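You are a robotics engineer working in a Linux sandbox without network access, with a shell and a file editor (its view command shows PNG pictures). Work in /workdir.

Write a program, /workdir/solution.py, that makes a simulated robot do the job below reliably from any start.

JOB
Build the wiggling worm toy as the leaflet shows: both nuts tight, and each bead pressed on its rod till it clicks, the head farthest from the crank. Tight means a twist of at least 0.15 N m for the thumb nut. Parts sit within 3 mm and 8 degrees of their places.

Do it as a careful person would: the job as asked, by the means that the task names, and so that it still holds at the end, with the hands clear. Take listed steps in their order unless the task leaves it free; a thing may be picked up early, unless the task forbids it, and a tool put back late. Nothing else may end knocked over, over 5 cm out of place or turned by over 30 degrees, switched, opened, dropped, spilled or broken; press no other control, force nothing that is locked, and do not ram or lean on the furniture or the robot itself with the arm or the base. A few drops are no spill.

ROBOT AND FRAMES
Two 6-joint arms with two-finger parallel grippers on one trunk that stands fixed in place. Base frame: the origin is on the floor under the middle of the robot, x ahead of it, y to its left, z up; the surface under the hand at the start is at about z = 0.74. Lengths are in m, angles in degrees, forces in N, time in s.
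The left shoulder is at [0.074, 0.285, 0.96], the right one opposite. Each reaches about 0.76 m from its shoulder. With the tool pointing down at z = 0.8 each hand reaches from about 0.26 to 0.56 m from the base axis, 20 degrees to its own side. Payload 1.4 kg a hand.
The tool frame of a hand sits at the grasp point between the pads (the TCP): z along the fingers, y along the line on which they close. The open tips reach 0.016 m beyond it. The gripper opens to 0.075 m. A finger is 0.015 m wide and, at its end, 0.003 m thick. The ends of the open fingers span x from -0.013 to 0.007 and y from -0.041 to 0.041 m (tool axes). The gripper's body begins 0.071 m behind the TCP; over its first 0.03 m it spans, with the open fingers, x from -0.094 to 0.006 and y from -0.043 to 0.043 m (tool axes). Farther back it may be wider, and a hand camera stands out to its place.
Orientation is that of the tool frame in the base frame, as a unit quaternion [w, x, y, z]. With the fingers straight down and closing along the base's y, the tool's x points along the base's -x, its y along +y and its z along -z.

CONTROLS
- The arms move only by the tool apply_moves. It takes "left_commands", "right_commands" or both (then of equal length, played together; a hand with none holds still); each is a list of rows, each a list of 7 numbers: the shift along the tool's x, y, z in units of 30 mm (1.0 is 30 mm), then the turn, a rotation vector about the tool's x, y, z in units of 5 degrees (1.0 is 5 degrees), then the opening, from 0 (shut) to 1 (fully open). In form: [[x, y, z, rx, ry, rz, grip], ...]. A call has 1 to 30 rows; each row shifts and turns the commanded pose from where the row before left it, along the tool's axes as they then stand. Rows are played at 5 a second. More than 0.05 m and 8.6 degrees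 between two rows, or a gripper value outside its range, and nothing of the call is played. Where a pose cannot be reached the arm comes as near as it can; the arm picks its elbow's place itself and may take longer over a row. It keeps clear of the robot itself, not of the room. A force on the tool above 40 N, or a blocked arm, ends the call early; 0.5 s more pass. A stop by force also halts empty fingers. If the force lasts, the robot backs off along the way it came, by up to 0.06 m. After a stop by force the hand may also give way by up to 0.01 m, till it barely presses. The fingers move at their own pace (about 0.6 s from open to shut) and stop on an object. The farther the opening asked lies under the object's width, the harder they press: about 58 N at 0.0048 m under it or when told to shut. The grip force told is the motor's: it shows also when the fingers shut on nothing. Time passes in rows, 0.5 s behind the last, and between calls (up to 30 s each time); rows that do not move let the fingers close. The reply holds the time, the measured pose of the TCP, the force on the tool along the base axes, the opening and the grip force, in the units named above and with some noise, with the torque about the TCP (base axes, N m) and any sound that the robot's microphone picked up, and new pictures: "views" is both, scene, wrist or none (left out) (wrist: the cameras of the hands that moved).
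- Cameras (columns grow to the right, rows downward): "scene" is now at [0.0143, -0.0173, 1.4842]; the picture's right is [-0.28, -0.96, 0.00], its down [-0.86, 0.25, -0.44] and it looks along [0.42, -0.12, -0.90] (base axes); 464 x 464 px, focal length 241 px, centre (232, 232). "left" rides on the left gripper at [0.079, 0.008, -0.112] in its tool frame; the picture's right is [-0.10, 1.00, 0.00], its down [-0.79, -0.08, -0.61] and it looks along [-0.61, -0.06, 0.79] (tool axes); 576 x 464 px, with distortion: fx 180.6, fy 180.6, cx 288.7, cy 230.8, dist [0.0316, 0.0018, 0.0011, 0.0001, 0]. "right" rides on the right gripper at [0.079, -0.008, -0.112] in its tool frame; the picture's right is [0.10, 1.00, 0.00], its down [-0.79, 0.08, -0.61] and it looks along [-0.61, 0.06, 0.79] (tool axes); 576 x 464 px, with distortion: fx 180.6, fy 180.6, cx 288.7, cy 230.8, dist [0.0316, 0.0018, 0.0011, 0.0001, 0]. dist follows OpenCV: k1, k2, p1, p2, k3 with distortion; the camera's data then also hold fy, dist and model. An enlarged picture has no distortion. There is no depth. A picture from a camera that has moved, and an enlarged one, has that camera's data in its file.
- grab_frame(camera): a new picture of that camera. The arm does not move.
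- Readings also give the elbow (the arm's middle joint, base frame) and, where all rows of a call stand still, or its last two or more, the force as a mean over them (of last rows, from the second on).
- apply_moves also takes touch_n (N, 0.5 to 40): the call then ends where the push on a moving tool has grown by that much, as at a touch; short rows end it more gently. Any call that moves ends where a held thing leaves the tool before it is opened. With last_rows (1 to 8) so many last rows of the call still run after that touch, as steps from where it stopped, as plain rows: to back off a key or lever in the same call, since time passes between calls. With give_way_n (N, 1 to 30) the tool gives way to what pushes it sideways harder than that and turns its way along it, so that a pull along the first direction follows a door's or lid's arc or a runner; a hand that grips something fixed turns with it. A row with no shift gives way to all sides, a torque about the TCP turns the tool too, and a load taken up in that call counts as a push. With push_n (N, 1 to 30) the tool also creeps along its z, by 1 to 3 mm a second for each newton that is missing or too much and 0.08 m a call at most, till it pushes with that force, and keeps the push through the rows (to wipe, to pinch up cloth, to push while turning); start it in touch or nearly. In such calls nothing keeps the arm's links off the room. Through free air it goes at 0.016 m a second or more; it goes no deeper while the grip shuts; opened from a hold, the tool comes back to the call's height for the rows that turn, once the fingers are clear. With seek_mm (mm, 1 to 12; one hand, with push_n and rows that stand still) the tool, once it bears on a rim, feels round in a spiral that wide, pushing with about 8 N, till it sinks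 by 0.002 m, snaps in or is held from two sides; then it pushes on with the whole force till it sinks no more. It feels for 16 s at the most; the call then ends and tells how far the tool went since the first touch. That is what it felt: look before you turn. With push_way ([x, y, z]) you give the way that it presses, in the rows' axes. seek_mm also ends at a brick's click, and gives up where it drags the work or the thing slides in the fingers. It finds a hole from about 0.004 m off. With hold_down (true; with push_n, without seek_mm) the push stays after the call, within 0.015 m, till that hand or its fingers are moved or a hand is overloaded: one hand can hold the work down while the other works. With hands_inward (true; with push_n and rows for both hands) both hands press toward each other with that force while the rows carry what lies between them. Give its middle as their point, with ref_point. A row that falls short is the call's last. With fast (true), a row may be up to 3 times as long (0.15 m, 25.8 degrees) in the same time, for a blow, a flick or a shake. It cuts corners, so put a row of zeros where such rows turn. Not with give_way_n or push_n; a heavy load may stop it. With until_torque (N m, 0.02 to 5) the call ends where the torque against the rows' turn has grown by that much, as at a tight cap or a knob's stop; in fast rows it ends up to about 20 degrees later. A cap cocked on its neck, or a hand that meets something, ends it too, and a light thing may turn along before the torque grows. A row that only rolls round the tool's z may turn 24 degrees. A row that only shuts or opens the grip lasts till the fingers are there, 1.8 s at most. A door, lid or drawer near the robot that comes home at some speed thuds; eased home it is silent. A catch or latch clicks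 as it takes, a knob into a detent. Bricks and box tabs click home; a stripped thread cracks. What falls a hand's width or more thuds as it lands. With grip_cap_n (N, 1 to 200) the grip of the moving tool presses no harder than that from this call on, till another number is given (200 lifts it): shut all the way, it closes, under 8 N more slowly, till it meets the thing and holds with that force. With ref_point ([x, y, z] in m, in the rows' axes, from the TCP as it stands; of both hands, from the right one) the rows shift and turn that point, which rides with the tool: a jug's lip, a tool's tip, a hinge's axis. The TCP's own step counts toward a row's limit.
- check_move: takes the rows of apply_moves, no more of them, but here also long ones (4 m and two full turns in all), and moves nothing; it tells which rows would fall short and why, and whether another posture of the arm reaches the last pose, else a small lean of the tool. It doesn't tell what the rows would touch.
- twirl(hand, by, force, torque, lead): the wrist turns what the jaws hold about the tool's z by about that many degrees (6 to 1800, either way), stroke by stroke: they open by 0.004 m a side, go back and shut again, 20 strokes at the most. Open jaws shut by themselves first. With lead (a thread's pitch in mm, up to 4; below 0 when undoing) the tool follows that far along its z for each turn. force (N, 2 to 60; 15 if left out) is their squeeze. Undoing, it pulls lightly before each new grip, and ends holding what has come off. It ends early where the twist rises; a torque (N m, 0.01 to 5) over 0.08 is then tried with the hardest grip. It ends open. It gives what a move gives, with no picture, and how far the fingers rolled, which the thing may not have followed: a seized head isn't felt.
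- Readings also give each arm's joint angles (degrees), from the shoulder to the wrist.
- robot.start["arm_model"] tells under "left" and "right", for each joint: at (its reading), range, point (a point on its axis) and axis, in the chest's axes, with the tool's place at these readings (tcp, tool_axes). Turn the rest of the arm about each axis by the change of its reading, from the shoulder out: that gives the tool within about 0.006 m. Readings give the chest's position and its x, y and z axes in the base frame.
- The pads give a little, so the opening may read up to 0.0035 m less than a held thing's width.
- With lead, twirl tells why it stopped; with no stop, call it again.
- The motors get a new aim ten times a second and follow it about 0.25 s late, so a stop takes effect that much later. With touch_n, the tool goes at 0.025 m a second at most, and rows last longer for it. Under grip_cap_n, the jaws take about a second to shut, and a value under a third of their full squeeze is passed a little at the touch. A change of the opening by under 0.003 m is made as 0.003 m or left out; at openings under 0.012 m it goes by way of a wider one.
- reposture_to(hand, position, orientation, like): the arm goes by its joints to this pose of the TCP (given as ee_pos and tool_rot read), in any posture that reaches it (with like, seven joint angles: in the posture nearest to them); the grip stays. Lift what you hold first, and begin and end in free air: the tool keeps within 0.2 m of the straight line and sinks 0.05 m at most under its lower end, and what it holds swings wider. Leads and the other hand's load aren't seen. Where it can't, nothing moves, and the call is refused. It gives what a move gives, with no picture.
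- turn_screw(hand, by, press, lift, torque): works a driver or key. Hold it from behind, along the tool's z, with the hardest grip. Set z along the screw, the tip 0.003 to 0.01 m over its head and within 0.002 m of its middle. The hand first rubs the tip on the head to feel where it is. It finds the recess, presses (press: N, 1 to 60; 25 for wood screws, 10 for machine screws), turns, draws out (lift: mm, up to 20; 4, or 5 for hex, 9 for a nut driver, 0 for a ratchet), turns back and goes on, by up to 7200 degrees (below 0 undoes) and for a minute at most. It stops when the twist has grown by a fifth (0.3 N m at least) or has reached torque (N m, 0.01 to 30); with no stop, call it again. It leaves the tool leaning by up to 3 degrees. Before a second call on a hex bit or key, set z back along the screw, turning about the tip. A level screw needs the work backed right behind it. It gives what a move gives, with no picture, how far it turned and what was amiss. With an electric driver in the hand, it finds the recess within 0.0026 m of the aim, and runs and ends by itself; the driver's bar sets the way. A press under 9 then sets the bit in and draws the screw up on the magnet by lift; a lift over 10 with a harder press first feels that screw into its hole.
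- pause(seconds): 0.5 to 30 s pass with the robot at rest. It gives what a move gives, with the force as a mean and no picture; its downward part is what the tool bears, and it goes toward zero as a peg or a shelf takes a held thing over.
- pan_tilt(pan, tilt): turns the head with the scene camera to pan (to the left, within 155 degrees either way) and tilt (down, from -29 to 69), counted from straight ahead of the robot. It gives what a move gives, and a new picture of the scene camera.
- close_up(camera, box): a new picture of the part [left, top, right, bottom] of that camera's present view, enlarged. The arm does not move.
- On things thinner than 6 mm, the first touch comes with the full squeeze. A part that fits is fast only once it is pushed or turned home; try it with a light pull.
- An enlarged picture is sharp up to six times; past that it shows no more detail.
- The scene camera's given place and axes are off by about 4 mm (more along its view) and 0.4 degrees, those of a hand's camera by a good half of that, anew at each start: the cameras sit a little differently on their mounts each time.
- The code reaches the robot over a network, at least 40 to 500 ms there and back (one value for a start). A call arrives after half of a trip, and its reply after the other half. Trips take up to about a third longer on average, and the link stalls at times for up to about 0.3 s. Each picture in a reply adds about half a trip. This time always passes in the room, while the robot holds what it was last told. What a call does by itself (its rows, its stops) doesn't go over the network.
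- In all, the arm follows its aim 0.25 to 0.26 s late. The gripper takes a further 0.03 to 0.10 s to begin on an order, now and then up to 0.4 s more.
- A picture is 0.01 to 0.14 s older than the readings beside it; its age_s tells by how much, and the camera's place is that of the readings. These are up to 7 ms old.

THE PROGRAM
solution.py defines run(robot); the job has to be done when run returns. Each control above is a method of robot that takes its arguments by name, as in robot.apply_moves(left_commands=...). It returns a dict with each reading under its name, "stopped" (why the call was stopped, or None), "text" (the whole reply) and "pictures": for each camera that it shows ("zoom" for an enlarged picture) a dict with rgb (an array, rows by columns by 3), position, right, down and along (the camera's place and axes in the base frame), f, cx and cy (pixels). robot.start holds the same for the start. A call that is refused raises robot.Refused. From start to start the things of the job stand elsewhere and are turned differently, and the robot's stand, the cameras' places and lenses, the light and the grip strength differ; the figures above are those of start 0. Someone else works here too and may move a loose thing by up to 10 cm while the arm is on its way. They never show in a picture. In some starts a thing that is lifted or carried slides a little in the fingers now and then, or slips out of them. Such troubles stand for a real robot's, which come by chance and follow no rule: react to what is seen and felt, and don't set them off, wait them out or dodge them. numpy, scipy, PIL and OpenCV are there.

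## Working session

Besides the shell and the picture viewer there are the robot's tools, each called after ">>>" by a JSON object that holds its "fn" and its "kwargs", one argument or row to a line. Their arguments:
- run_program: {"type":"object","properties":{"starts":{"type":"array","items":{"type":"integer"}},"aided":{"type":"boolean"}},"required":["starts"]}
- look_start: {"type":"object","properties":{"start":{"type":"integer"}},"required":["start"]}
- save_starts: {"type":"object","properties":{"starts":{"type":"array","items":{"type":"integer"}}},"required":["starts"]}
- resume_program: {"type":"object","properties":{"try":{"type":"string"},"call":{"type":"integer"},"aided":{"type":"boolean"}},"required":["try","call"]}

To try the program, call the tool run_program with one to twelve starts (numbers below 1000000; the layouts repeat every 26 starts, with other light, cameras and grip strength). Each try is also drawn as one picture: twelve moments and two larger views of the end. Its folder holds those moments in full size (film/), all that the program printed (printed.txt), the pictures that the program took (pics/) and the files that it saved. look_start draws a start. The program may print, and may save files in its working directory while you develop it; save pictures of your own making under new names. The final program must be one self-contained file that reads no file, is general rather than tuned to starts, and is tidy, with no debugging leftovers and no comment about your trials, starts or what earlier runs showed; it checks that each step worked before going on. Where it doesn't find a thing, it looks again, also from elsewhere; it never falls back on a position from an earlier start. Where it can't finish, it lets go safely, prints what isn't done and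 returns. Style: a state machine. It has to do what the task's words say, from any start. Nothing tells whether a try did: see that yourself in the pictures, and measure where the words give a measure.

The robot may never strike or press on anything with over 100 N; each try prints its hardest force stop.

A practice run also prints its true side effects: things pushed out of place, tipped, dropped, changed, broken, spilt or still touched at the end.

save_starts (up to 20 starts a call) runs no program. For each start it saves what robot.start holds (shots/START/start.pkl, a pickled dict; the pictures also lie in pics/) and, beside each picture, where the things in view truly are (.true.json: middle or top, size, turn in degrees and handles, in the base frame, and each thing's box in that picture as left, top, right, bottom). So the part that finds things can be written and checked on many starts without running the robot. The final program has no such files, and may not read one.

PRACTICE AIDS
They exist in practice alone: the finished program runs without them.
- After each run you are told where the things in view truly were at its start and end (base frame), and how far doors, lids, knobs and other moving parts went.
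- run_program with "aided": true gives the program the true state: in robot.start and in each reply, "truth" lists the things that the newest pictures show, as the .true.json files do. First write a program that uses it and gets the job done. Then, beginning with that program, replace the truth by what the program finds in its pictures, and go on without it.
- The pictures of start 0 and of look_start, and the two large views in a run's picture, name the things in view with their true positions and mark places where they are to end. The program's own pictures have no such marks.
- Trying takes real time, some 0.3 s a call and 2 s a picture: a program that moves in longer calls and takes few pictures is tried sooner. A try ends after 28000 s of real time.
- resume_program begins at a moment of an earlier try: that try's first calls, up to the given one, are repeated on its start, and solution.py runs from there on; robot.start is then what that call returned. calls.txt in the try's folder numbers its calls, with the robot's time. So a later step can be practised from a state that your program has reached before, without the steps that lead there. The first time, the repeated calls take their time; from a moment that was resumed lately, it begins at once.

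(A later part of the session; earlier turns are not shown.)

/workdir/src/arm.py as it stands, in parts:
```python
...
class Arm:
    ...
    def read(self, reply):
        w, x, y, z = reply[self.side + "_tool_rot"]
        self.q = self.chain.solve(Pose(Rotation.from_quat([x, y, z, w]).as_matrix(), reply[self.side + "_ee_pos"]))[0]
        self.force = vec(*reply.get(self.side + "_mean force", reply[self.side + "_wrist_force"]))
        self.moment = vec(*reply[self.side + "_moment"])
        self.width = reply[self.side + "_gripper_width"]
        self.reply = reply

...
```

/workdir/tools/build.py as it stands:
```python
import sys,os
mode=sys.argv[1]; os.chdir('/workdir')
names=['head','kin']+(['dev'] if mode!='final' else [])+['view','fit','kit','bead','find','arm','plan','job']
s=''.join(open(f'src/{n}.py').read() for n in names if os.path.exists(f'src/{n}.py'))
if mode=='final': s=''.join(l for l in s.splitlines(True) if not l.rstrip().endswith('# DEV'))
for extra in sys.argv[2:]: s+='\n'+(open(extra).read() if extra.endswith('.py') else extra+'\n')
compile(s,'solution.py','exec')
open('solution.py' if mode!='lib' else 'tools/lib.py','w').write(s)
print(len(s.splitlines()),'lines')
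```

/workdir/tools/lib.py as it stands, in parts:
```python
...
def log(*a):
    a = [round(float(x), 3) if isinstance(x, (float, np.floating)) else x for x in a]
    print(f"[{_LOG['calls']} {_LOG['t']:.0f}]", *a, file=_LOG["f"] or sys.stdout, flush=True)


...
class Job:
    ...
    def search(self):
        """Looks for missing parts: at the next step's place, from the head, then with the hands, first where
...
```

```bash
cd /workdir && cat src/find.py
```

```text
# ---------------------------------------------------------------- finding things
ROUGH = mm(6, 4, 3, 2, 1.2, 0.7, 0.5)
FINE = mm(2.5, 1.5, 0.8, 0.4)
WIDE = np.r_[ROUGH[:3], FINE]


def blobs(mask, least):
    """Middles (pixels) of a mask's patches of at least so many pixels."""
    _, _, stats, middles = cv2.connectedComponentsWithStats(mask.astype(np.uint8))
    return middles[1:][stats[1:, cv2.CC_STAT_AREA] >= least]


def mat_region(view):
    """Mask of all that lies within the mat's outline."""
    mask = grow(shrink(view.mat_mask(), 1), 5).astype(np.uint8)
    contours = cv2.findContours(mask, cv2.RETR_EXTERNAL, cv2.CHAIN_APPROX_SIMPLE)[0]
    region = np.zeros_like(mask)
    if contours:
        cv2.fillConvexPoly(region, cv2.convexHull(max(contours, key=cv2.contourArea)), 1)
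    return region > 0


def rough_toy(view):
    """The toy's pose from its row of orange cams and its red crank, or None."""
    region = mat_region(view)
    cams = view.on_level(blobs(shrink(COLOURS["cam"](view) & (view.val > 0.35) & region, 1), 20), MAT_Z + 0.046)
    if len(cams) < 8:
        return None
    near = [np.sort(np.linalg.norm(cams - c, axis=1))[1] < 0.04 for c in cams]
    cams = cams[near, :2]
    if len(cams) < 7:
        return None
    middle = vec(*cams.mean(0), MAT_Z)
    along = np.r_[np.linalg.svd(cams - cams.mean(0))[2][0], 0]
    red = view.on_level(blobs(COLOURS["nut"](view) & region, 15), MAT_Z + 0.062)
    if not len(red):
        return None
    along *= min((1, -1), key=lambda s: np.linalg.norm((red - middle + 0.18 * s * along)[:, :2], axis=1).min())
    return Pose(np.c_[np.cross(along, EZ), along, EZ], middle)


def find_mat(views, near):
    """A crossing of the mat's grid close to a point, with the grid's direction."""
    points, ways = [], []
    for view in views:
        uv, n, _ = grid_points(view)
        points.append(view.on_level(uv, MAT_Z))
        ways.append(view.on_level(uv + n[:, ::-1] * (1, -1), MAT_Z) - points[-1])
    points, ways = np.vstack(points) - near, np.vstack(ways)
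    yaw = np.degrees(np.angle(np.exp(4j * np.arctan2(ways[:, 1], ways[:, 0])).sum())) / 4

    def waves(a):
        return np.exp(2j * np.pi * (points @ turn(EZ, a))[:, :2] / GRID).sum(0)

    yaw = max(yaw + np.arange(-3, 3, 0.05), key=lambda a: np.abs(waves(a)).sum())
    return Pose(turn(EZ, yaw), near) @ Pose(None, np.r_[np.angle(waves(yaw)) * GRID / (2 * np.pi), 0])


class Bench:
    """What is known of the work: the toy, the site where it first stood on the mat, and the parts."""

    def __init__(self, site):
        self.site, self.toy, self.phase, self.parts = site, site, 0.0, []
        self.empty_spots = []  # where a part seemed to be, but a close look showed none

    @property
    def shaft(self):
        return self.toy @ Pose(turn(EY, self.phase), SHAFT_Z * EZ)

    def room(self, *without, margin=0.0):
        boxes = [(self.toy, *box) for box in TOY_BOXES + STUDS] + [(self.shaft, *box) for box in CRANK]
        boxes += [(self.site, *box) for box in (RACK, HOLDER, MAT, TABLE)] + [(self.site @ LEAFLET[0], *LEAFLET[1:])]
        return Room(boxes, [part for part in self.parts if part not in without], margin)

    def fitted(self, kind, place):
        return next((part for part in self.parts if (part.kind, part.place) == (kind, place)), None)

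    def loose(self, kind):
        return [part for part in self.parts if part.kind == kind and part.place is None]

    def missing(self):
        """The kinds of which fewer parts are known than the toy needs."""
        return list(collections.Counter(kind for kind, _ in STEPS) - collections.Counter(part.kind for part in self.parts))

    def is_ready(self, part):
        """Whether a loose part can go straight to its place. A bead has to stand on its flat, on level ground."""
        level = self.floor_under(part.pose.p, 0.003) == self.floor_under(part.pose.p, -0.008)
        return part.kind not in BEADS or (level and part.pose.R[2, 2] > 0.99 and not part.maybe_tipped)

    def home(self, kind, place):
        """Where a part belongs, and how far above that it first meets what takes it."""
        if kind in BEADS:
            top = self.fitted("rod", place).pose @ (ROD_HALF * EZ)
            return Pose(self.toy.R, top - BEAD_SEAT * EZ), BEAD_FLAT + BEAD_SEAT
        if kind == "rod":
            x, y, z = cam_middles(self.phase)[place]
            z += np.sqrt(CAM_R ** 2 - max(abs(x) - 0.003, 0) ** 2)
            point, entry = vec(0, y, z + ROD_HALF), BAR_TOP - z
        elif kind == "nut":
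            point, entry = vec(0, STUD_Y[place], BAR_TOP + NUT_HALF), STUD_TOP - BAR_TOP
        elif kind == "bar":
            point, entry = (BAR_TOP - BAR_HALF[2]) * EZ, STUD_TOP - POSTS[0][1][2]
        else:
            point, entry = CARD_HOME, SLOTS[0][1][2] - CARD_HOME[2]
        return self.toy @ Pose(None, point), entry

    def is_home(self, part, proud=0.0):
        """Whether a fitted part is at its place, or stands at most so far proud of it. A bead sways with its rod."""
        off = self.home(part.kind, part.place)[0].inv() @ part.pose
        log("   placed", part.kind, part.place, off.p * 1e3, angle(off.R[:, 2], EZ))  # DEV
        aside = 0.008 if part.kind in BEADS else 0.0035
        return norm(off.p[:2]) < aside and -0.0035 < off.p[2] < proud + 0.0035 and angle(off.R[:, 2], EZ) < 8

    def floor_under(self, point, inset=0.0):
        """Height of the mat or the table under a point."""
        p = (self.site.inv() @ point)[..., :2]
        return np.where(np.all((p > MAT[0][:2] + inset) & (p < MAT[1][:2] - inset), -1), MAT_Z, TABLE_Z)

    def screens(self, parts, toy=None, boxes=TOY_BOXES):
        """The large things that can hide something: pairs of a pose and boxes."""
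        return [(toy or self.toy, boxes), (self.shaft, CRANK), (self.site, [RACK, HOLDER, MAT]),
                (self.site @ LEAFLET[0], [LEAFLET[1:]]), (Pose(), TRUNK[:1]),
                *((part.pose, [SCREENS[part.kind]]) for part in parts if part.kind in SCREENS)]

    def hidden_share(self, point, eyes, own=None):
        """What share of a small patch round a point is hidden from each of many eyes."""
        screens = [(pose.inv(), pose.inv() @ eyes, boxes) for pose, boxes in self.screens(set(self.parts) - {own})]
        return np.mean([np.any([behind(places, back @ corner, boxes) for back, places, boxes in screens], 0)
                        for corner in ring(point + 0.004 * EZ, EZ, 0.013, 4)[:, :3]], 0)

    def in_sight(self, view, points, own=None, boxes=TOY_BOXES):
        """Which points neither the kit nor the robot hide in a view. They may belong to a part of their own."""
        others = [part for part in self.parts
                  if not (own and part.kind == own.kind and (part.kind in SCREENS or part.pose.gap(own.pose)[0] < 0.02))]
        screens = self.screens(others, own.pose if own and own.kind == "frame" else None, boxes)
        seen = view.sample(view.project(points), view.blocked) < 0.5
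        for pose, solids in screens:
            back = pose.inv()
            seen &= ~behind(back @ points, back @ view.pose.p, solids)
        for part in others:
            if part.kind in BEADS and (own or part.place is not None):
                seen &= ~behind_ball(points, view.pose.p, part.pose.p, BEAD_R)
        return seen

    def fit(self, views, kind, pose, reaches, shift=0.004, tilt=4.0, axes=np.eye(3), pivot=None):
        """Pose of a part near a guess, which is good to shift (m) and tilt (degrees) along each of the axes."""
        sigma = np.r_[np.broadcast_to(shift, 3), np.radians(np.broadcast_to(tilt, 3)) * (kind not in BEADS), kind in SWELL]
        free = np.eye(7)[:, sigma > 0]

        def at(x):
            return pose.turned(rot(axes @ free[3:6] @ x), pivot).shifted(axes @ free[:3] @ x)

        def shape(x, view):
            now = at(x)
            rows, seen = OUTLINES[kind](now.inv() @ view.pose.p)
            return placed(now, rows * np.r_[1 + SWELL.get(kind, 0 * EZ) * (free[6] @ x), 1, 1, 1]), seen

        def sight(x, view, points):
            return self.in_sight(view, points, Part(kind, at(x)))

        def colour(view):
            return COLOURS[kind](view) | (kind in BEADS and COLOURS["grey"](view) | (view.val < 0.14))

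        fit = Fit(views, shape, np.zeros(free.shape[1]), sigma @ free, reaches, colour if kind in COLOURS else None, sight)
        fit.pose = at(fit.x)
        return fit

    def shows(self, view, part):
        """Whether a view would show most of a part."""
        points = part.pose @ part.balls()[:, :3] + 0.004 * EZ
        return np.mean(self.in_sight(view, points, part) & view.inside(view.project(points), 10)) > 0.5

    def seek(self, views, kind, pose, shift, tilt, axes=np.eye(3), pivot=None):
        """Likely poses of a part that may be off a guess by as much as shift (m) and tilt (degrees)."""
        def at(x):
            return pose.turned(rot(x[:, 3:] @ axes.T), pivot).shifted(x[:, :3] @ axes.T)

        outlines, masks = [], [COLOURS.get(kind, COLOURS["bar"])(view) for view in views]
        for view in views:
            rows, seen = OUTLINES[kind](pose.inv() @ view.pose.p)
            rows = rows[seen & self.in_sight(view, pose @ rows[:, :3], Part(kind, pose))]
            outlines.append(rows[::1 + len(rows) // 200])
        return at(likeliest(views, outlines, masks, at, np.r_[shift, np.radians(tilt)], max(shift) / 12))

    def move_toy(self, pose):
        shift, self.toy = pose @ self.toy.inv(), pose
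        for part in self.parts:
            if part.place is not None:
                part.pose = shift @ part.pose

    def track_toy(self, views):
        """Follows the toy, which is light and slides: by its bar once that is on, else by its frame.
        Tells whether the views show it."""
        bar = self.fitted("bar", 0)
        kind, on_toy = ("bar", self.toy.inv() @ bar.pose) if bar else ("frame", Pose())
        pose = self.toy @ on_toy  # DEV

        def fit_from(toy, reaches):
            return self.fit(views, kind, toy @ on_toy, reaches, mm(4, 4, 0), (0, 0, 1.5))

        fit = fit_from(self.toy, FINE)
        for span in (15, 40, 100):
            if fit.share < (0.56 if span == 15 else 0.45):
                guesses = [self.toy, *self.seek(views, "frame", self.toy, mm(span, span, 0), (0, 0, min(0.4 * span, 30)))]
                other = max((fit_from(guess, WIDE) for guess in guesses), key=lambda f: f.share)
                fit = other if other.share > fit.share + 0.05 else fit
        log("   toy", kind, (pose.inv() @ fit.pose).p[:2] * 1e3, np.degrees(rotvec(pose.R.T @ fit.pose.R)[2]), fit.share, fit.count)  # DEV
        dbg("toy", views, fit, toy=self.toy, pose=fit.pose)  # DEV
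        if fit.share > 0.4 and fit.count > 40:
            self.move_toy(fit.pose @ on_toy.inv())
            return True
        return False

    def track_cams(self, views):
        """Follows the camshaft, which turns under a hard push on a rod, and what rides on it."""
        def shape(x, view):
            eye = self.toy.inv() @ view.pose.p
            rows = np.vstack([flanks(c - CAM_HALF * EY, c + CAM_HALF * EY, CAM_R, eye, 6) for c in cam_middles(x[0])])
            return placed(self.toy, rows), np.ones(len(rows), bool)

        def sight(_, view, points):
            return self.in_sight(view, points, boxes=FRAME_BOXES)

        fit = max((Fit(views, shape, [self.phase + d], [20], FINE, COLOURS["cam"], sight) for d in range(0, 360, 40)),
                  key=lambda f: f.count * f.share)
        log("   cams", wrap(fit.x[0]), fit.share, fit.count, fit.error)  # DEV
        if fit.share > 0.55 and fit.count > 15:
            before = [self.home("rod", i)[0].p for i in range(8)]
            self.phase = wrap(fit.x[0])
            for part in self.parts:
                if part.place is not None and part.kind in BEADS + ("rod",):
                    part.pose = part.pose.shifted(self.home("rod", part.place)[0].p - before[part.place])
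        return fit  # DEV

    def round_spots(self, view, kind, near=None, radius=0.0):
        """Places where something round of the kind's size and colour seems to lie, best first."""
        size, height = (NUT_R, NUT_HALF) if kind == "nut" else (BEAD_R, BEAD_FLAT)
        x, y = np.meshgrid(np.arange(-0.23, 0.32, 0.003), np.arange(-0.56, 0.45, 0.003))
        X = self.site @ np.c_[x.ravel(), y.ravel(), np.zeros(x.size)]
        if near is not None:
            X = X[np.linalg.norm((X - near)[:, :2], axis=1) < radius]
        X[:, 2] = self.floor_under(X, -0.006) + height
        mask = COLOURS[kind](view).astype(np.float32)
        X = X[view.inside(view.project(X), 5) & (view.scale(X) * size > 7)]
        X = X[view.sample(view.project(X), cv2.blur(mask, (15, 15))) > 0.4]
        X = X[self.in_sight(view, X + 0.004 * EZ)]
        X = X[self.room(*self.parts).clearance(np.c_[X + 0.009 * EZ, np.full(len(X), 0.009)][:, None]) > 0]
        u = np.cross(X - view.pose.p, view.pose.R[:, 1])
        v = np.cross(X - view.pose.p, u)
        u, v = (size * a / np.linalg.norm(a, axis=1, keepdims=True) for a in (u, v))
        a = np.arange(16)[:, None] * np.pi / 8
        uv = view.project(X)
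        spokes = (view.project(X + u) - uv)[:, None] * np.cos(a) + (view.project(X + v) - uv)[:, None] * np.sin(a)
        core, inner, outer = (uv[:, None] + k * spokes for k in (0.45, 0.78, 1.22))
        fill = (view.sample(core, mask).mean(1) + view.sample(inner, mask).mean(1)) / 2
        step = np.linalg.norm(np.sqrt(view.sample(inner) + 4) - np.sqrt(view.sample(outer) + 4), axis=2)
        rim = np.minimum(step / 1.6, 1).mean(1)
        spots = []
        for i in np.argsort(-(fill + rim - 0.5 * view.sample(outer, mask).mean(1))):
            if fill[i] > 0.68 and rim[i] > 0.7 and all(norm(X[i] - s) > 0.007 for s in spots):
                spots.append(X[i])
        return spots[:60]

    def resting_tilts(self, point, reach, tilt):
        """Ways for a flat part to lie at a point: level, or leaning over an edge of the mat."""
        p = self.site.inv() @ point
        ways = [np.eye(3)]
        for out, gap in ((-EX, p[0] - MAT[0][0]), (-EY, p[1] - MAT[0][1]), (EY, MAT[1][1] - p[1])):
            if abs(gap) < reach:
                ways.append(turn(np.cross(EZ, self.site.R @ out), tilt))
        return ways

    def find_round(self, views, kind, near=None, radius=0.0):
        """Fits of the loose nuts, or beads of a kind, that the views show."""
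        found, (share, count) = [], (0.66, 35) if kind == "grey" else (0.58, 25)
        for view in views:
            for spot in self.round_spots(view, kind, near, radius):
                if any(norm(spot - f.pose.p) < 0.02 for f in found):
                    continue
                guesses = [Pose(None, spot)]
                if kind == "nut":
                    edgewise = view.on_level(view.project(spot), MAT_Z + 0.0035)
                    guesses += [Pose(R, edgewise) for R in self.resting_tilts(spot, 0.02, 32)[1:]]
                shift = mm(5, 5, 2 if kind == "nut" else 0)
                fit = max((self.fit(views, kind, g, ROUGH[1:], shift, (5, 5, 15)) for g in guesses), key=lambda f: f.share)
                if fit.share > share and fit.count > count and all(norm(fit.pose.p - f.pose.p) > 0.02 for f in found):
                    found.append(fit)
        return found

    def find_bar(self, views):
        """Fits of the loose guide bar, found by its row of holes."""
        holes = []
        for view in views:
            size = 2 * int(0.008 * view.scale(self.site.p)) + 1
            around = cv2.morphologyEx(view.val, cv2.MORPH_CLOSE, np.ones((size, size), np.uint8))
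            brown = (COLOURS["bar"](view) & (view.val > 0.6 * around)).astype(np.float32)
            for X in view.on_level(blobs(view.val < 0.55 * around, size ** 2 / 14), MAT_Z + 2 * BAR_HALF[2]):
                rim = view.project(ring(X, EZ, 0.009, 16)[:, :3])
                if view.inside(rim).all() and view.sample(rim, brown).mean() > 0.9:
                    if all(norm(X - h) > 0.008 for h in holes):
                        holes.append(X)
        pattern, best = np.array(ROD_Y + list(STUD_Y)), (6.5, None)
        for a, b in itertools.combinations(holes, 2):
            for y in pattern if norm(b - a) > 0.11 else ():
                gaps = np.linalg.norm((a + np.outer(pattern - y, unit(b - a)))[:, None] - np.array(holes), axis=2)
                score = tukey(gaps.min(1), 0.008).sum()
                best = max(best, (score, (a - y * unit(b - a), unit(b - a))), key=lambda c: c[0])
        if best[1] is None:
            return []
        top, along = best[1]
        along *= np.sign(along @ self.site.R[:, 1])
        level = np.c_[np.cross(along, EZ), along, EZ]
        guesses = []
        for R in self.resting_tilts(top, 0.025, 22):
            for drop in (0, 0.004, 0.009):
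                p = views[0].on_level(views[0].project(top), top[2] - drop)
                guesses.append(Pose(R @ level, p - BAR_HALF[2] * R[:, 2]))
        fit = max((self.fit(views, "bar", g, ROUGH[2:]) for g in guesses), key=lambda f: f.share)
        return [fit] if fit.share > 0.5 else []

    def find(self, views, kind, near, radius):
        """Fits of the loose parts of a kind that the views show."""
        if kind == "bar":
            return self.find_bar(views)
        if kind == "card":
            start = self.site @ Pose(None, CARD_START)
            guesses = [start, *self.seek(views, kind, start, mm(1, 60, 0), (0, CARD_PLAY, 0))]
            fits = [max((self.fit(views, kind, guess, ROUGH[2:], mm(1, 4, 0.3), (0, 4, 0.5)) for guess in guesses),
                        key=lambda f: f.share)]
        elif kind == "rod":
            fits = [self.fit(views, kind, self.site @ Pose(None, hole + ROD_HALF * EZ), FINE, mm(1, 1, 0), (0.3, 0.3, 0))
                    for hole in RACK_HOLES]
        else:
            return self.find_round(views, kind, near, radius)
        log("   find", kind, vec(*(f.share for f in fits)))  # DEV
        return [fit for fit in fits if fit.share > 0.35]

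    def update(self, views, kinds, near=None, radius=0.0):
        """Adds the loose parts that the views show and that aren't known yet."""
        for kind in kinds:
            for fit in self.find(views, kind, near, radius):
                if all(norm(p - fit.pose.p) > 0.015 for p in [part.pose.p for part in self.parts] + self.empty_spots):
                    self.parts.append(Part(kind, fit.pose))

    def confirm(self, views, part):
        """Corrects a part's pose by the views. Tells whether they show it where it was thought to be."""
        loose, pivot, guesses = part.place is None, None, [part.pose]
        shift, tilt = mm(4, 4, 1) if loose else mm(2, 2, 2), (3, 3, 2)
        if part.kind == "nut":
            tilt = (3, 3, 15) if loose else (0, 0, 10)
        elif part.kind in BEADS and loose:
            shift = mm(4, 4, 0)
        elif part.kind == "rod" and part.pose.R[2, 2] > 0.9:
            shift, tilt, pivot = mm(1, 1, 0.3), (0.3, 0.3, 0), part.pose @ mm(0, 0, -30)
            if not loose:
                shift, tilt, pivot = mm(0.4, 0.4, 0.3), (3, 3, 0), self.toy @ vec(0, ROD_Y[part.place], BAR_TOP - BAR_HALF[2])
                guesses = [self.home("rod", part.place)[0].turned(turn(axis, 2), pivot) for axis in (EX, EY, -EX, -EY)]
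        fit = max((self.fit(views, part.kind, guess, reaches, shift, tilt, pivot=pivot)
                   for guess in guesses for reaches in (FINE, WIDE)), key=lambda f: f.share)
        log("   seen", part.kind, (fit.pose.p - part.pose.p) * 1e3, np.degrees(rotvec(fit.pose.R @ part.pose.R.T)), fit.share, fit.count, "sw", fit.x[-1])  # DEV
        dbg(("loose_" if loose else "fitted_") + part.kind, views, fit, pose=fit.pose, toy=self.toy)  # DEV
        if fit.share < 0.42:
            return False
        part.pose = fit.pose
        return True
```

```bash
cd /workdir && cat tools/v.py; sed -n '/^def likeliest/,/^def \|^class /p' src/fit.py; ls runs/030_start35/dbg runs/030_start61/dbg | tr '\n' ' '; python3 tools/build.py lib; python3 tools/show.py 030_start35 0070_lever 0073_hand c=3 s=1
```

```text
import sys,glob,pickle
sys.path.insert(0,'/workdir/tools')
from lib import *
from d import mont,draw
def views(run,pat):
    f=sorted(glob.glob(f'/workdir/runs/{run}/dbg/*{pat}*.pkl'))[0]
    V,extra=pickle.load(open(f,'rb')); out=[]
    for v in V:
        im=cv2.imdecode(v['jpg'],1)[...,::-1].copy()
        w=View(dict(rgb=im,f=v['f'],cx=v['c'][0]+.5,cy=v['c'][1]+.5,right=v['R'][:,0],down=v['R'][:,1],along=v['R'][:,2],position=v['p']))
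        w.blocked=np.unpackbits(v['blocked'])[:w.h*w.w].reshape(w.h,w.w).astype(np.float32); out.append(w)
    return out,{k:Pose(*v) if isinstance(v,tuple) else v for k,v in extra.items()}
from d import load
import json
SITES=pickle.load(open('/workdir/tools/sites.pkl','rb'))
def survey(s):
    out=[]
    for d in load(f'007_start{s}'):
        if d['tag'] in('finger',''): continue
        v=View(d); v.pose=Pose(*d['pose']); v.tag=d['tag']; out.append(v)
    return out
def truth(s):
    T={}
    for f in glob.glob(f'/workdir/shots/{s}/pics/*.true.json'):
        J=json.load(open(f)); J=J if isinstance(J,list) else J.get('things',J)
        for t in J: T[t['name'],tuple(t['centre'])]=t
    return list(T.values())
def fake_arms():
    A=[]
    for side in('left','right'):
        a=Arm.__new__(Arm); a.side=side; a.chain=Chain(side); a.errors=np.zeros(19); a.q=vec(0,10,100,60,90,0); a.mount=Pose(None,(.079,0,-.112)); A.append(a)
    return A
def describe(p):
    if not p: return '-'
    G=p.goal@p.in_hand.inv(); f=lambda T:np.degrees(np.arcsin(-T.R[2,0]))
    return f"{p.arm.side[0]}{p.cost:.1f}/{f(G):.0f}"+(f"l{np.degrees(np.arcsin(abs(p.tool.R[2,1]))):.0f}" if abs(p.tool.R[2,1])>.03 else '')
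import lib
def ck(run,n):
    class U(pickle.Unpickler):
        def persistent_load(s,i): return None
        def find_class(s,m,n): return getattr(lib,n) if hasattr(lib,n) and not m.startswith(('numpy','collections','builtins')) else super().find_class(m,n)
    return U(open(f'/workdir/runs/{run}/ck/{n}.pkl','rb')).load()
import os
def allviews(run,pat):
    out=[]
    for f in sorted(glob.glob(f'/workdir/runs/{run}/dbg/*{pat}*.pkl')):
        V,e=views(run,os.path.basename(f)[:-4]); V[0].c0=e['pose'].p; V[0].toy=e['toy']; out.append(V[0])
    return out
def bench_at(run,n):
    c=[int(os.path.basename(f)[:-4]) for f in glob.glob(f'/workdir/runs/{run}/ck/*.pkl')]
    return ck(run,max(k for k in c if k<=n)).bench
def likeliest(views, outlines, masks, at, bounds, reach):
    """A few numbers x within bounds at which a shape, posed by at(x), lies best on the edges of views.
    A cloud of guesses is narrowed round its best ones; at first edges count from as far as reach (m)."""
    random, maps = np.random.default_rng(0), [edge_distances(view, mask) for view, mask in zip(views, masks)]
    cloud, spread = random.uniform(-1, 1, (5000, len(bounds))), 0.1
    for keep in (250, 80, 30, 30):
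        poses, scores = at(cloud * bounds), np.zeros(len(cloud))
        for view, rows, distances in zip(views, outlines, maps):
            uv = view.project(poses @ rows[:, :3])
            along = view.project(poses @ (rows[:, :3] + 1e-3 * rows[:, 3:])) - uv
            way = np.round(np.arctan2(along[..., 1], along[..., 0]) * 6 / np.pi).astype(int) % 6
            u, v = np.clip(uv + 0.5, 0, (view.w - 1, view.h - 1)).astype(int).transpose(2, 0, 1)
            near = np.exp(-distances[way, v, u] / (1 + reach * view.scale(poses.p[0])))
            scores += np.where(view.inside(uv) & (view.blocked[v, u] < 0.5), near, 0.4).sum(1)
        best, spread, reach = cloud[np.argsort(-scores)[:keep]], spread / 2, reach / 2
        cloud = np.vstack([best, np.repeat(best, 12, 0) + random.normal(0, spread, (12 * keep, len(bounds)))])
    return best[[0, -1]] * bounds
runs/030_start35/dbg: 0010_survey.pkl 0033_toy.pkl 0041_search.pkl 0044_sweep.pkl 0046_sweep.pkl 0048_sweep.pkl 0050_sweep.pkl 0052_sweep.pkl 0054_sweep.pkl 0058_loose_card.pkl 0061_loose_card.pkl 0068_lever.pkl 0070_lever.pkl 0073_hand_card.pkl 0078_toy.pkl 0079_hand_card.pkl 0096_toy.pkl 0097_hand_card.pkl 0101_fitted_card.pkl 0101_toy.pkl 0103_toy.pkl 0107_fitted_card.pkl 0107_toy.pkl 0109_toy.pkl 0117_search.pkl 0119_sweep.pkl 0121_sweep.pkl 0123_sweep.pkl 0127_sweep.pkl 0129_sweep.pkl 0131_sweep.pkl 0134_sweep.pkl 0136_sweep.pkl 0138_sweep.pkl 0140_sweep.pkl 0142_sweep.pkl 0144_sweep.pkl 0147_fitted_card.pkl 0147_toy.pkl 0149_toy.pkl 0157_search.pkl 0159_sweep.pkl 0161_sweep.pkl 0163_sweep.pkl 0165_sweep.pkl 0167_sweep.pkl 0169_sweep.pkl 0171_sweep.pkl 0173_sweep.pkl 0176_sweep.pkl 0178_sweep.pkl 0180_sweep.pkl 0183_sweep.pkl 0186_fitted_card.pkl 0186_toy.pkl 0188_toy.pkl 0196_search.pkl 0198_sweep.pkl 0200_sweep.pkl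 0202_sweep.pkl 0204_sweep.pkl 0206_sweep.pkl 0208_sweep.pkl 0210_sweep.pkl 0212_sweep.pkl 0216_sweep.pkl 0218_sweep.pkl 0220_sweep.pkl 0223_sweep.pkl 0226_fitted_card.pkl 0226_toy.pkl 0228_toy.pkl 0236_search.pkl 0238_sweep.pkl 0240_sweep.pkl 0242_sweep.pkl 0244_sweep.pkl 0246_sweep.pkl 0248_sweep.pkl 0250_sweep.pkl 0252_sweep.pkl 0255_sweep.pkl 0257_sweep.pkl 0259_sweep.pkl 0262_sweep.pkl 0265_fitted_card.pkl 0265_toy.pkl 0267_toy.pkl 0275_search.pkl 0277_sweep.pkl 0279_sweep.pkl 0281_sweep.pkl 0283_sweep.pkl 0285_sweep.pkl 0287_sweep.pkl 0289_sweep.pkl 0291_sweep.pkl 0295_sweep.pkl 0297_sweep.pkl 0299_sweep.pkl 0302_sweep.pkl  runs/030_start61/dbg: 0010_survey.pkl 0033_toy.pkl 0041_search.pkl 0044_sweep.pkl 0046_sweep.pkl 0048_sweep.pkl 0052_loose_card.pkl 0055_loose_card.pkl 0062_lever.pkl 0065_hand_card.pkl 0070_toy.pkl 0071_hand_card.pkl 0090_toy.pkl 0091_hand_card.pkl 0113_toy.pkl 0114_hand_card.pkl 0134_toy.pkl 0135_hand_card.pkl 0154_toy.pkl 0155_hand_card.pkl 0162_toy.pkl 0163_hand_card.pkl 0166_toy.pkl 0167_hand_card.pkl 0174_toy.pkl 0175_hand_card.pkl 0178_toy.pkl 0179_hand_card.pkl 0187_toy.pkl 0188_hand_card.pkl 2544 lines
3
```

View /workdir/v/a.png

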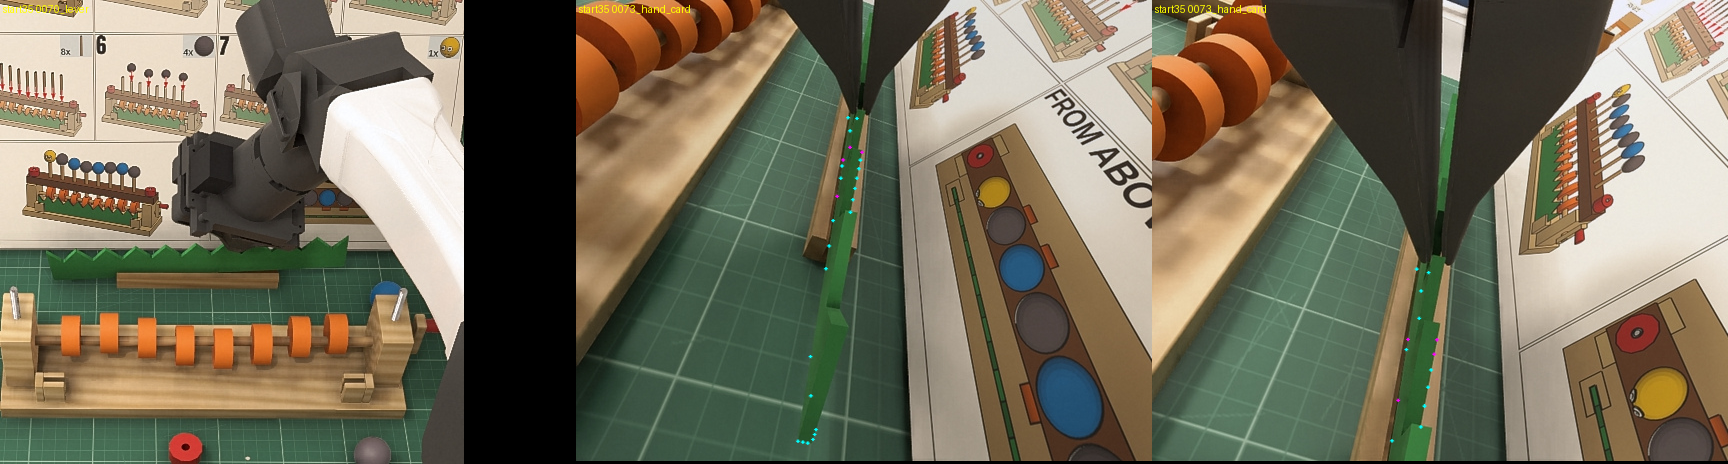

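```bash
cd /workdir/tools && cat > t.py <<'E'
import glob,re,collections,numpy as np
D=collections.defaultdict(list)
for f in sorted(glob.glob('/workdir/runs/02[89]*/log.txt')+glob.glob('/workdir/runs/030*/log.txt')):
    kind=None; L=open(f).read().splitlines()
    for i,l in enumerate(L):
        m=re.search(r"CHOOSE \[\('(\w+)'",l)
        if m: kind=m[1]
        m=re.match(r"\[\d+ \d+\] ([A-Z_]+) ",l)
        if m and m[1]!='TROUBLE': st=m[1]
        if 'in hand' in l:
            a=l.split(); sh,n,sl=float(a[-3]),int(a[-2]),float(a[-1])
            last=any('RELEASE' in x for x in L[i+1:i+3])
            D[kind,st+('_last' if last else '')].append((max(sh,sl),f.split('/')[-2],a[0]))
for k in sorted(D):
    v=sorted(D[k]); print(k,len(v),np.round(np.percentile([x[0] for x in v],[5,50]),2),[(x[0],x[1][:3]+'_'+x[1][9:],x[2]) for x in v[:3]])
E
python3 t.py
```

```text
('bar', 'INSERT') 22 [0.87 0.9 ] [(0.868, '028_103', '[147'), (0.869, '028_87', '[110'), (0.876, '029_92', '[88')]
('bar', 'INSERT_last') 21 [0.84 0.88] [(0.825, '029_3', '[108'), (0.835, '028_92', '[89'), (0.849, '028_84', '[114')]
('bar', 'TAKE') 21 [0.83 0.88] [(0.684, '028_95', '[75'), (0.83, '029_3', '[90'), (0.846, '029_79', '[116')]
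('blue', 'INSERT') 33 [0.71 0.84] [(0.7, '028_92', '[1105'), (0.706, '028_84', '[1064'), (0.72, '028_78', '[1024')]
('blue', 'INSERT_last') 23 [0.64 0.86] [(0.622, '028_92', '[1063'), (0.63, '028_87', '[1421'), (0.694, '028_79', '[1067')]
('blue', 'SET_DOWN') 6 [0.74 0.82] [(0.736, '028_82', '[1113'), (0.739, '028_87', '[1315'), (0.805, '028_82', '[1090')]
('blue', 'TAKE') 29 [0.65 0.82] [(0.636, '028_87', '[1405'), (0.648, '028_87', '[1213'), (0.648, '028_87', '[1312')]
('card', 'INSERT') 46 [0.64 0.78] [(0.608, '030_61', '[71'), (0.626, '030_61', '[91'), (0.63, '030_61', '[163')]
('card', 'INSERT_last') 29 [0.66 0.77] [(0.38, '030_35', '[97'), (0.643, '028_79', '[83'), (0.675, '030_13', '[67')]
('card', 'TAKE') 30 [0.57 0.83] [(0.361, '030_35', '[73'), (0.544, '030_61', '[65'), (0.603, '030_13', '[51')]
('grey', 'INSERT') 48 [0.82 0.92] [(0.778, '028_78', '[772'), (0.8, '028_82', '[819'), (0.8, '028_92', '[831')]
('grey', 'INSERT_last') 35 [0.76 0.87] [(0.729, '028_79', '[801'), (0.753, '028_86', '[886'), (0.769, '028_78', '[781')]
('grey', 'SET_DOWN') 7 [0.75 0.86] [(0.714, '028_87', '[908'), (0.841, '028_95', '[917'), (0.851, '028_87', '[1075')]
('grey', 'TAKE') 42 [0.71 0.86] [(0.624, '028_87', '[791'), (0.652, '028_94', '[818'), (0.713, '028_84', '[899')]
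('head', 'INSERT') 6 [0.69 0.89] [(0.656, '028_95', '[1246'), (0.802, '028_92', '[1154'), (0.822, '028_82', '[1219')]
('head', 'INSERT_last') 6 [0.46 0.81] [(0.373, '028_95', '[1258'), (0.726, '028_92', '[1166'), (0.8, '028_79', '[1117')]
('head', 'SET_DOWN') 8 [0.65 0.73] [(0.633, '028_78', '[1107'), (0.689, '028_94', '[1083'), (0.713, '028_78', '[1143')]
('head', 'TAKE') 15 [0.58 0.72] [(0.554, '028_84', '[1230'), (0.591, '028_82', '[1214'), (0.596, '028_78', '[1164')]
('nut', 'INSERT') 44 [0.8  0.91] [(0.743, '028_92', '[108'), (0.79, '028_87', '[143'), (0.795, '029_87', '[208')]
('nut', 'INSERT_last') 40 [0.81 0.9 ] [(0.794, '028_96', '[259'), (0.8, '028_86', '[322'), (0.808, '028_92', '[303')]
('nut', 'TAKE') 40 [0.7  0.92] [(0.667, '028_87', '[139'), (0.68, '029_87', '[185'), (0.703, '028_86', '[147')]
('rod', 'INSERT') 96 [0.7  0.84] [(0.626, '028_82', '[457'), (0.683, '028_92', '[541'), (0.688, '028_92', '[512')]
('rod', 'INSERT_last') 84 [0.72 0.84] [(0.657, '028_87', '[744'), (0.681, '028_79', '[720'), (0.692, '028_86', '[527')]
('rod', 'SET_DOWN') 8 [0.48 0.65] [(0.47, '028_96', '[831'), (0.495, '028_96', '[812'), (0.514, '028_96', '[849')]
('rod', 'TAKE') 86 [0.69 0.87] [(0.58, '028_96', '[651'), (0.588, '028_87', '[583'), (0.589, '028_86', '[703')]
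```

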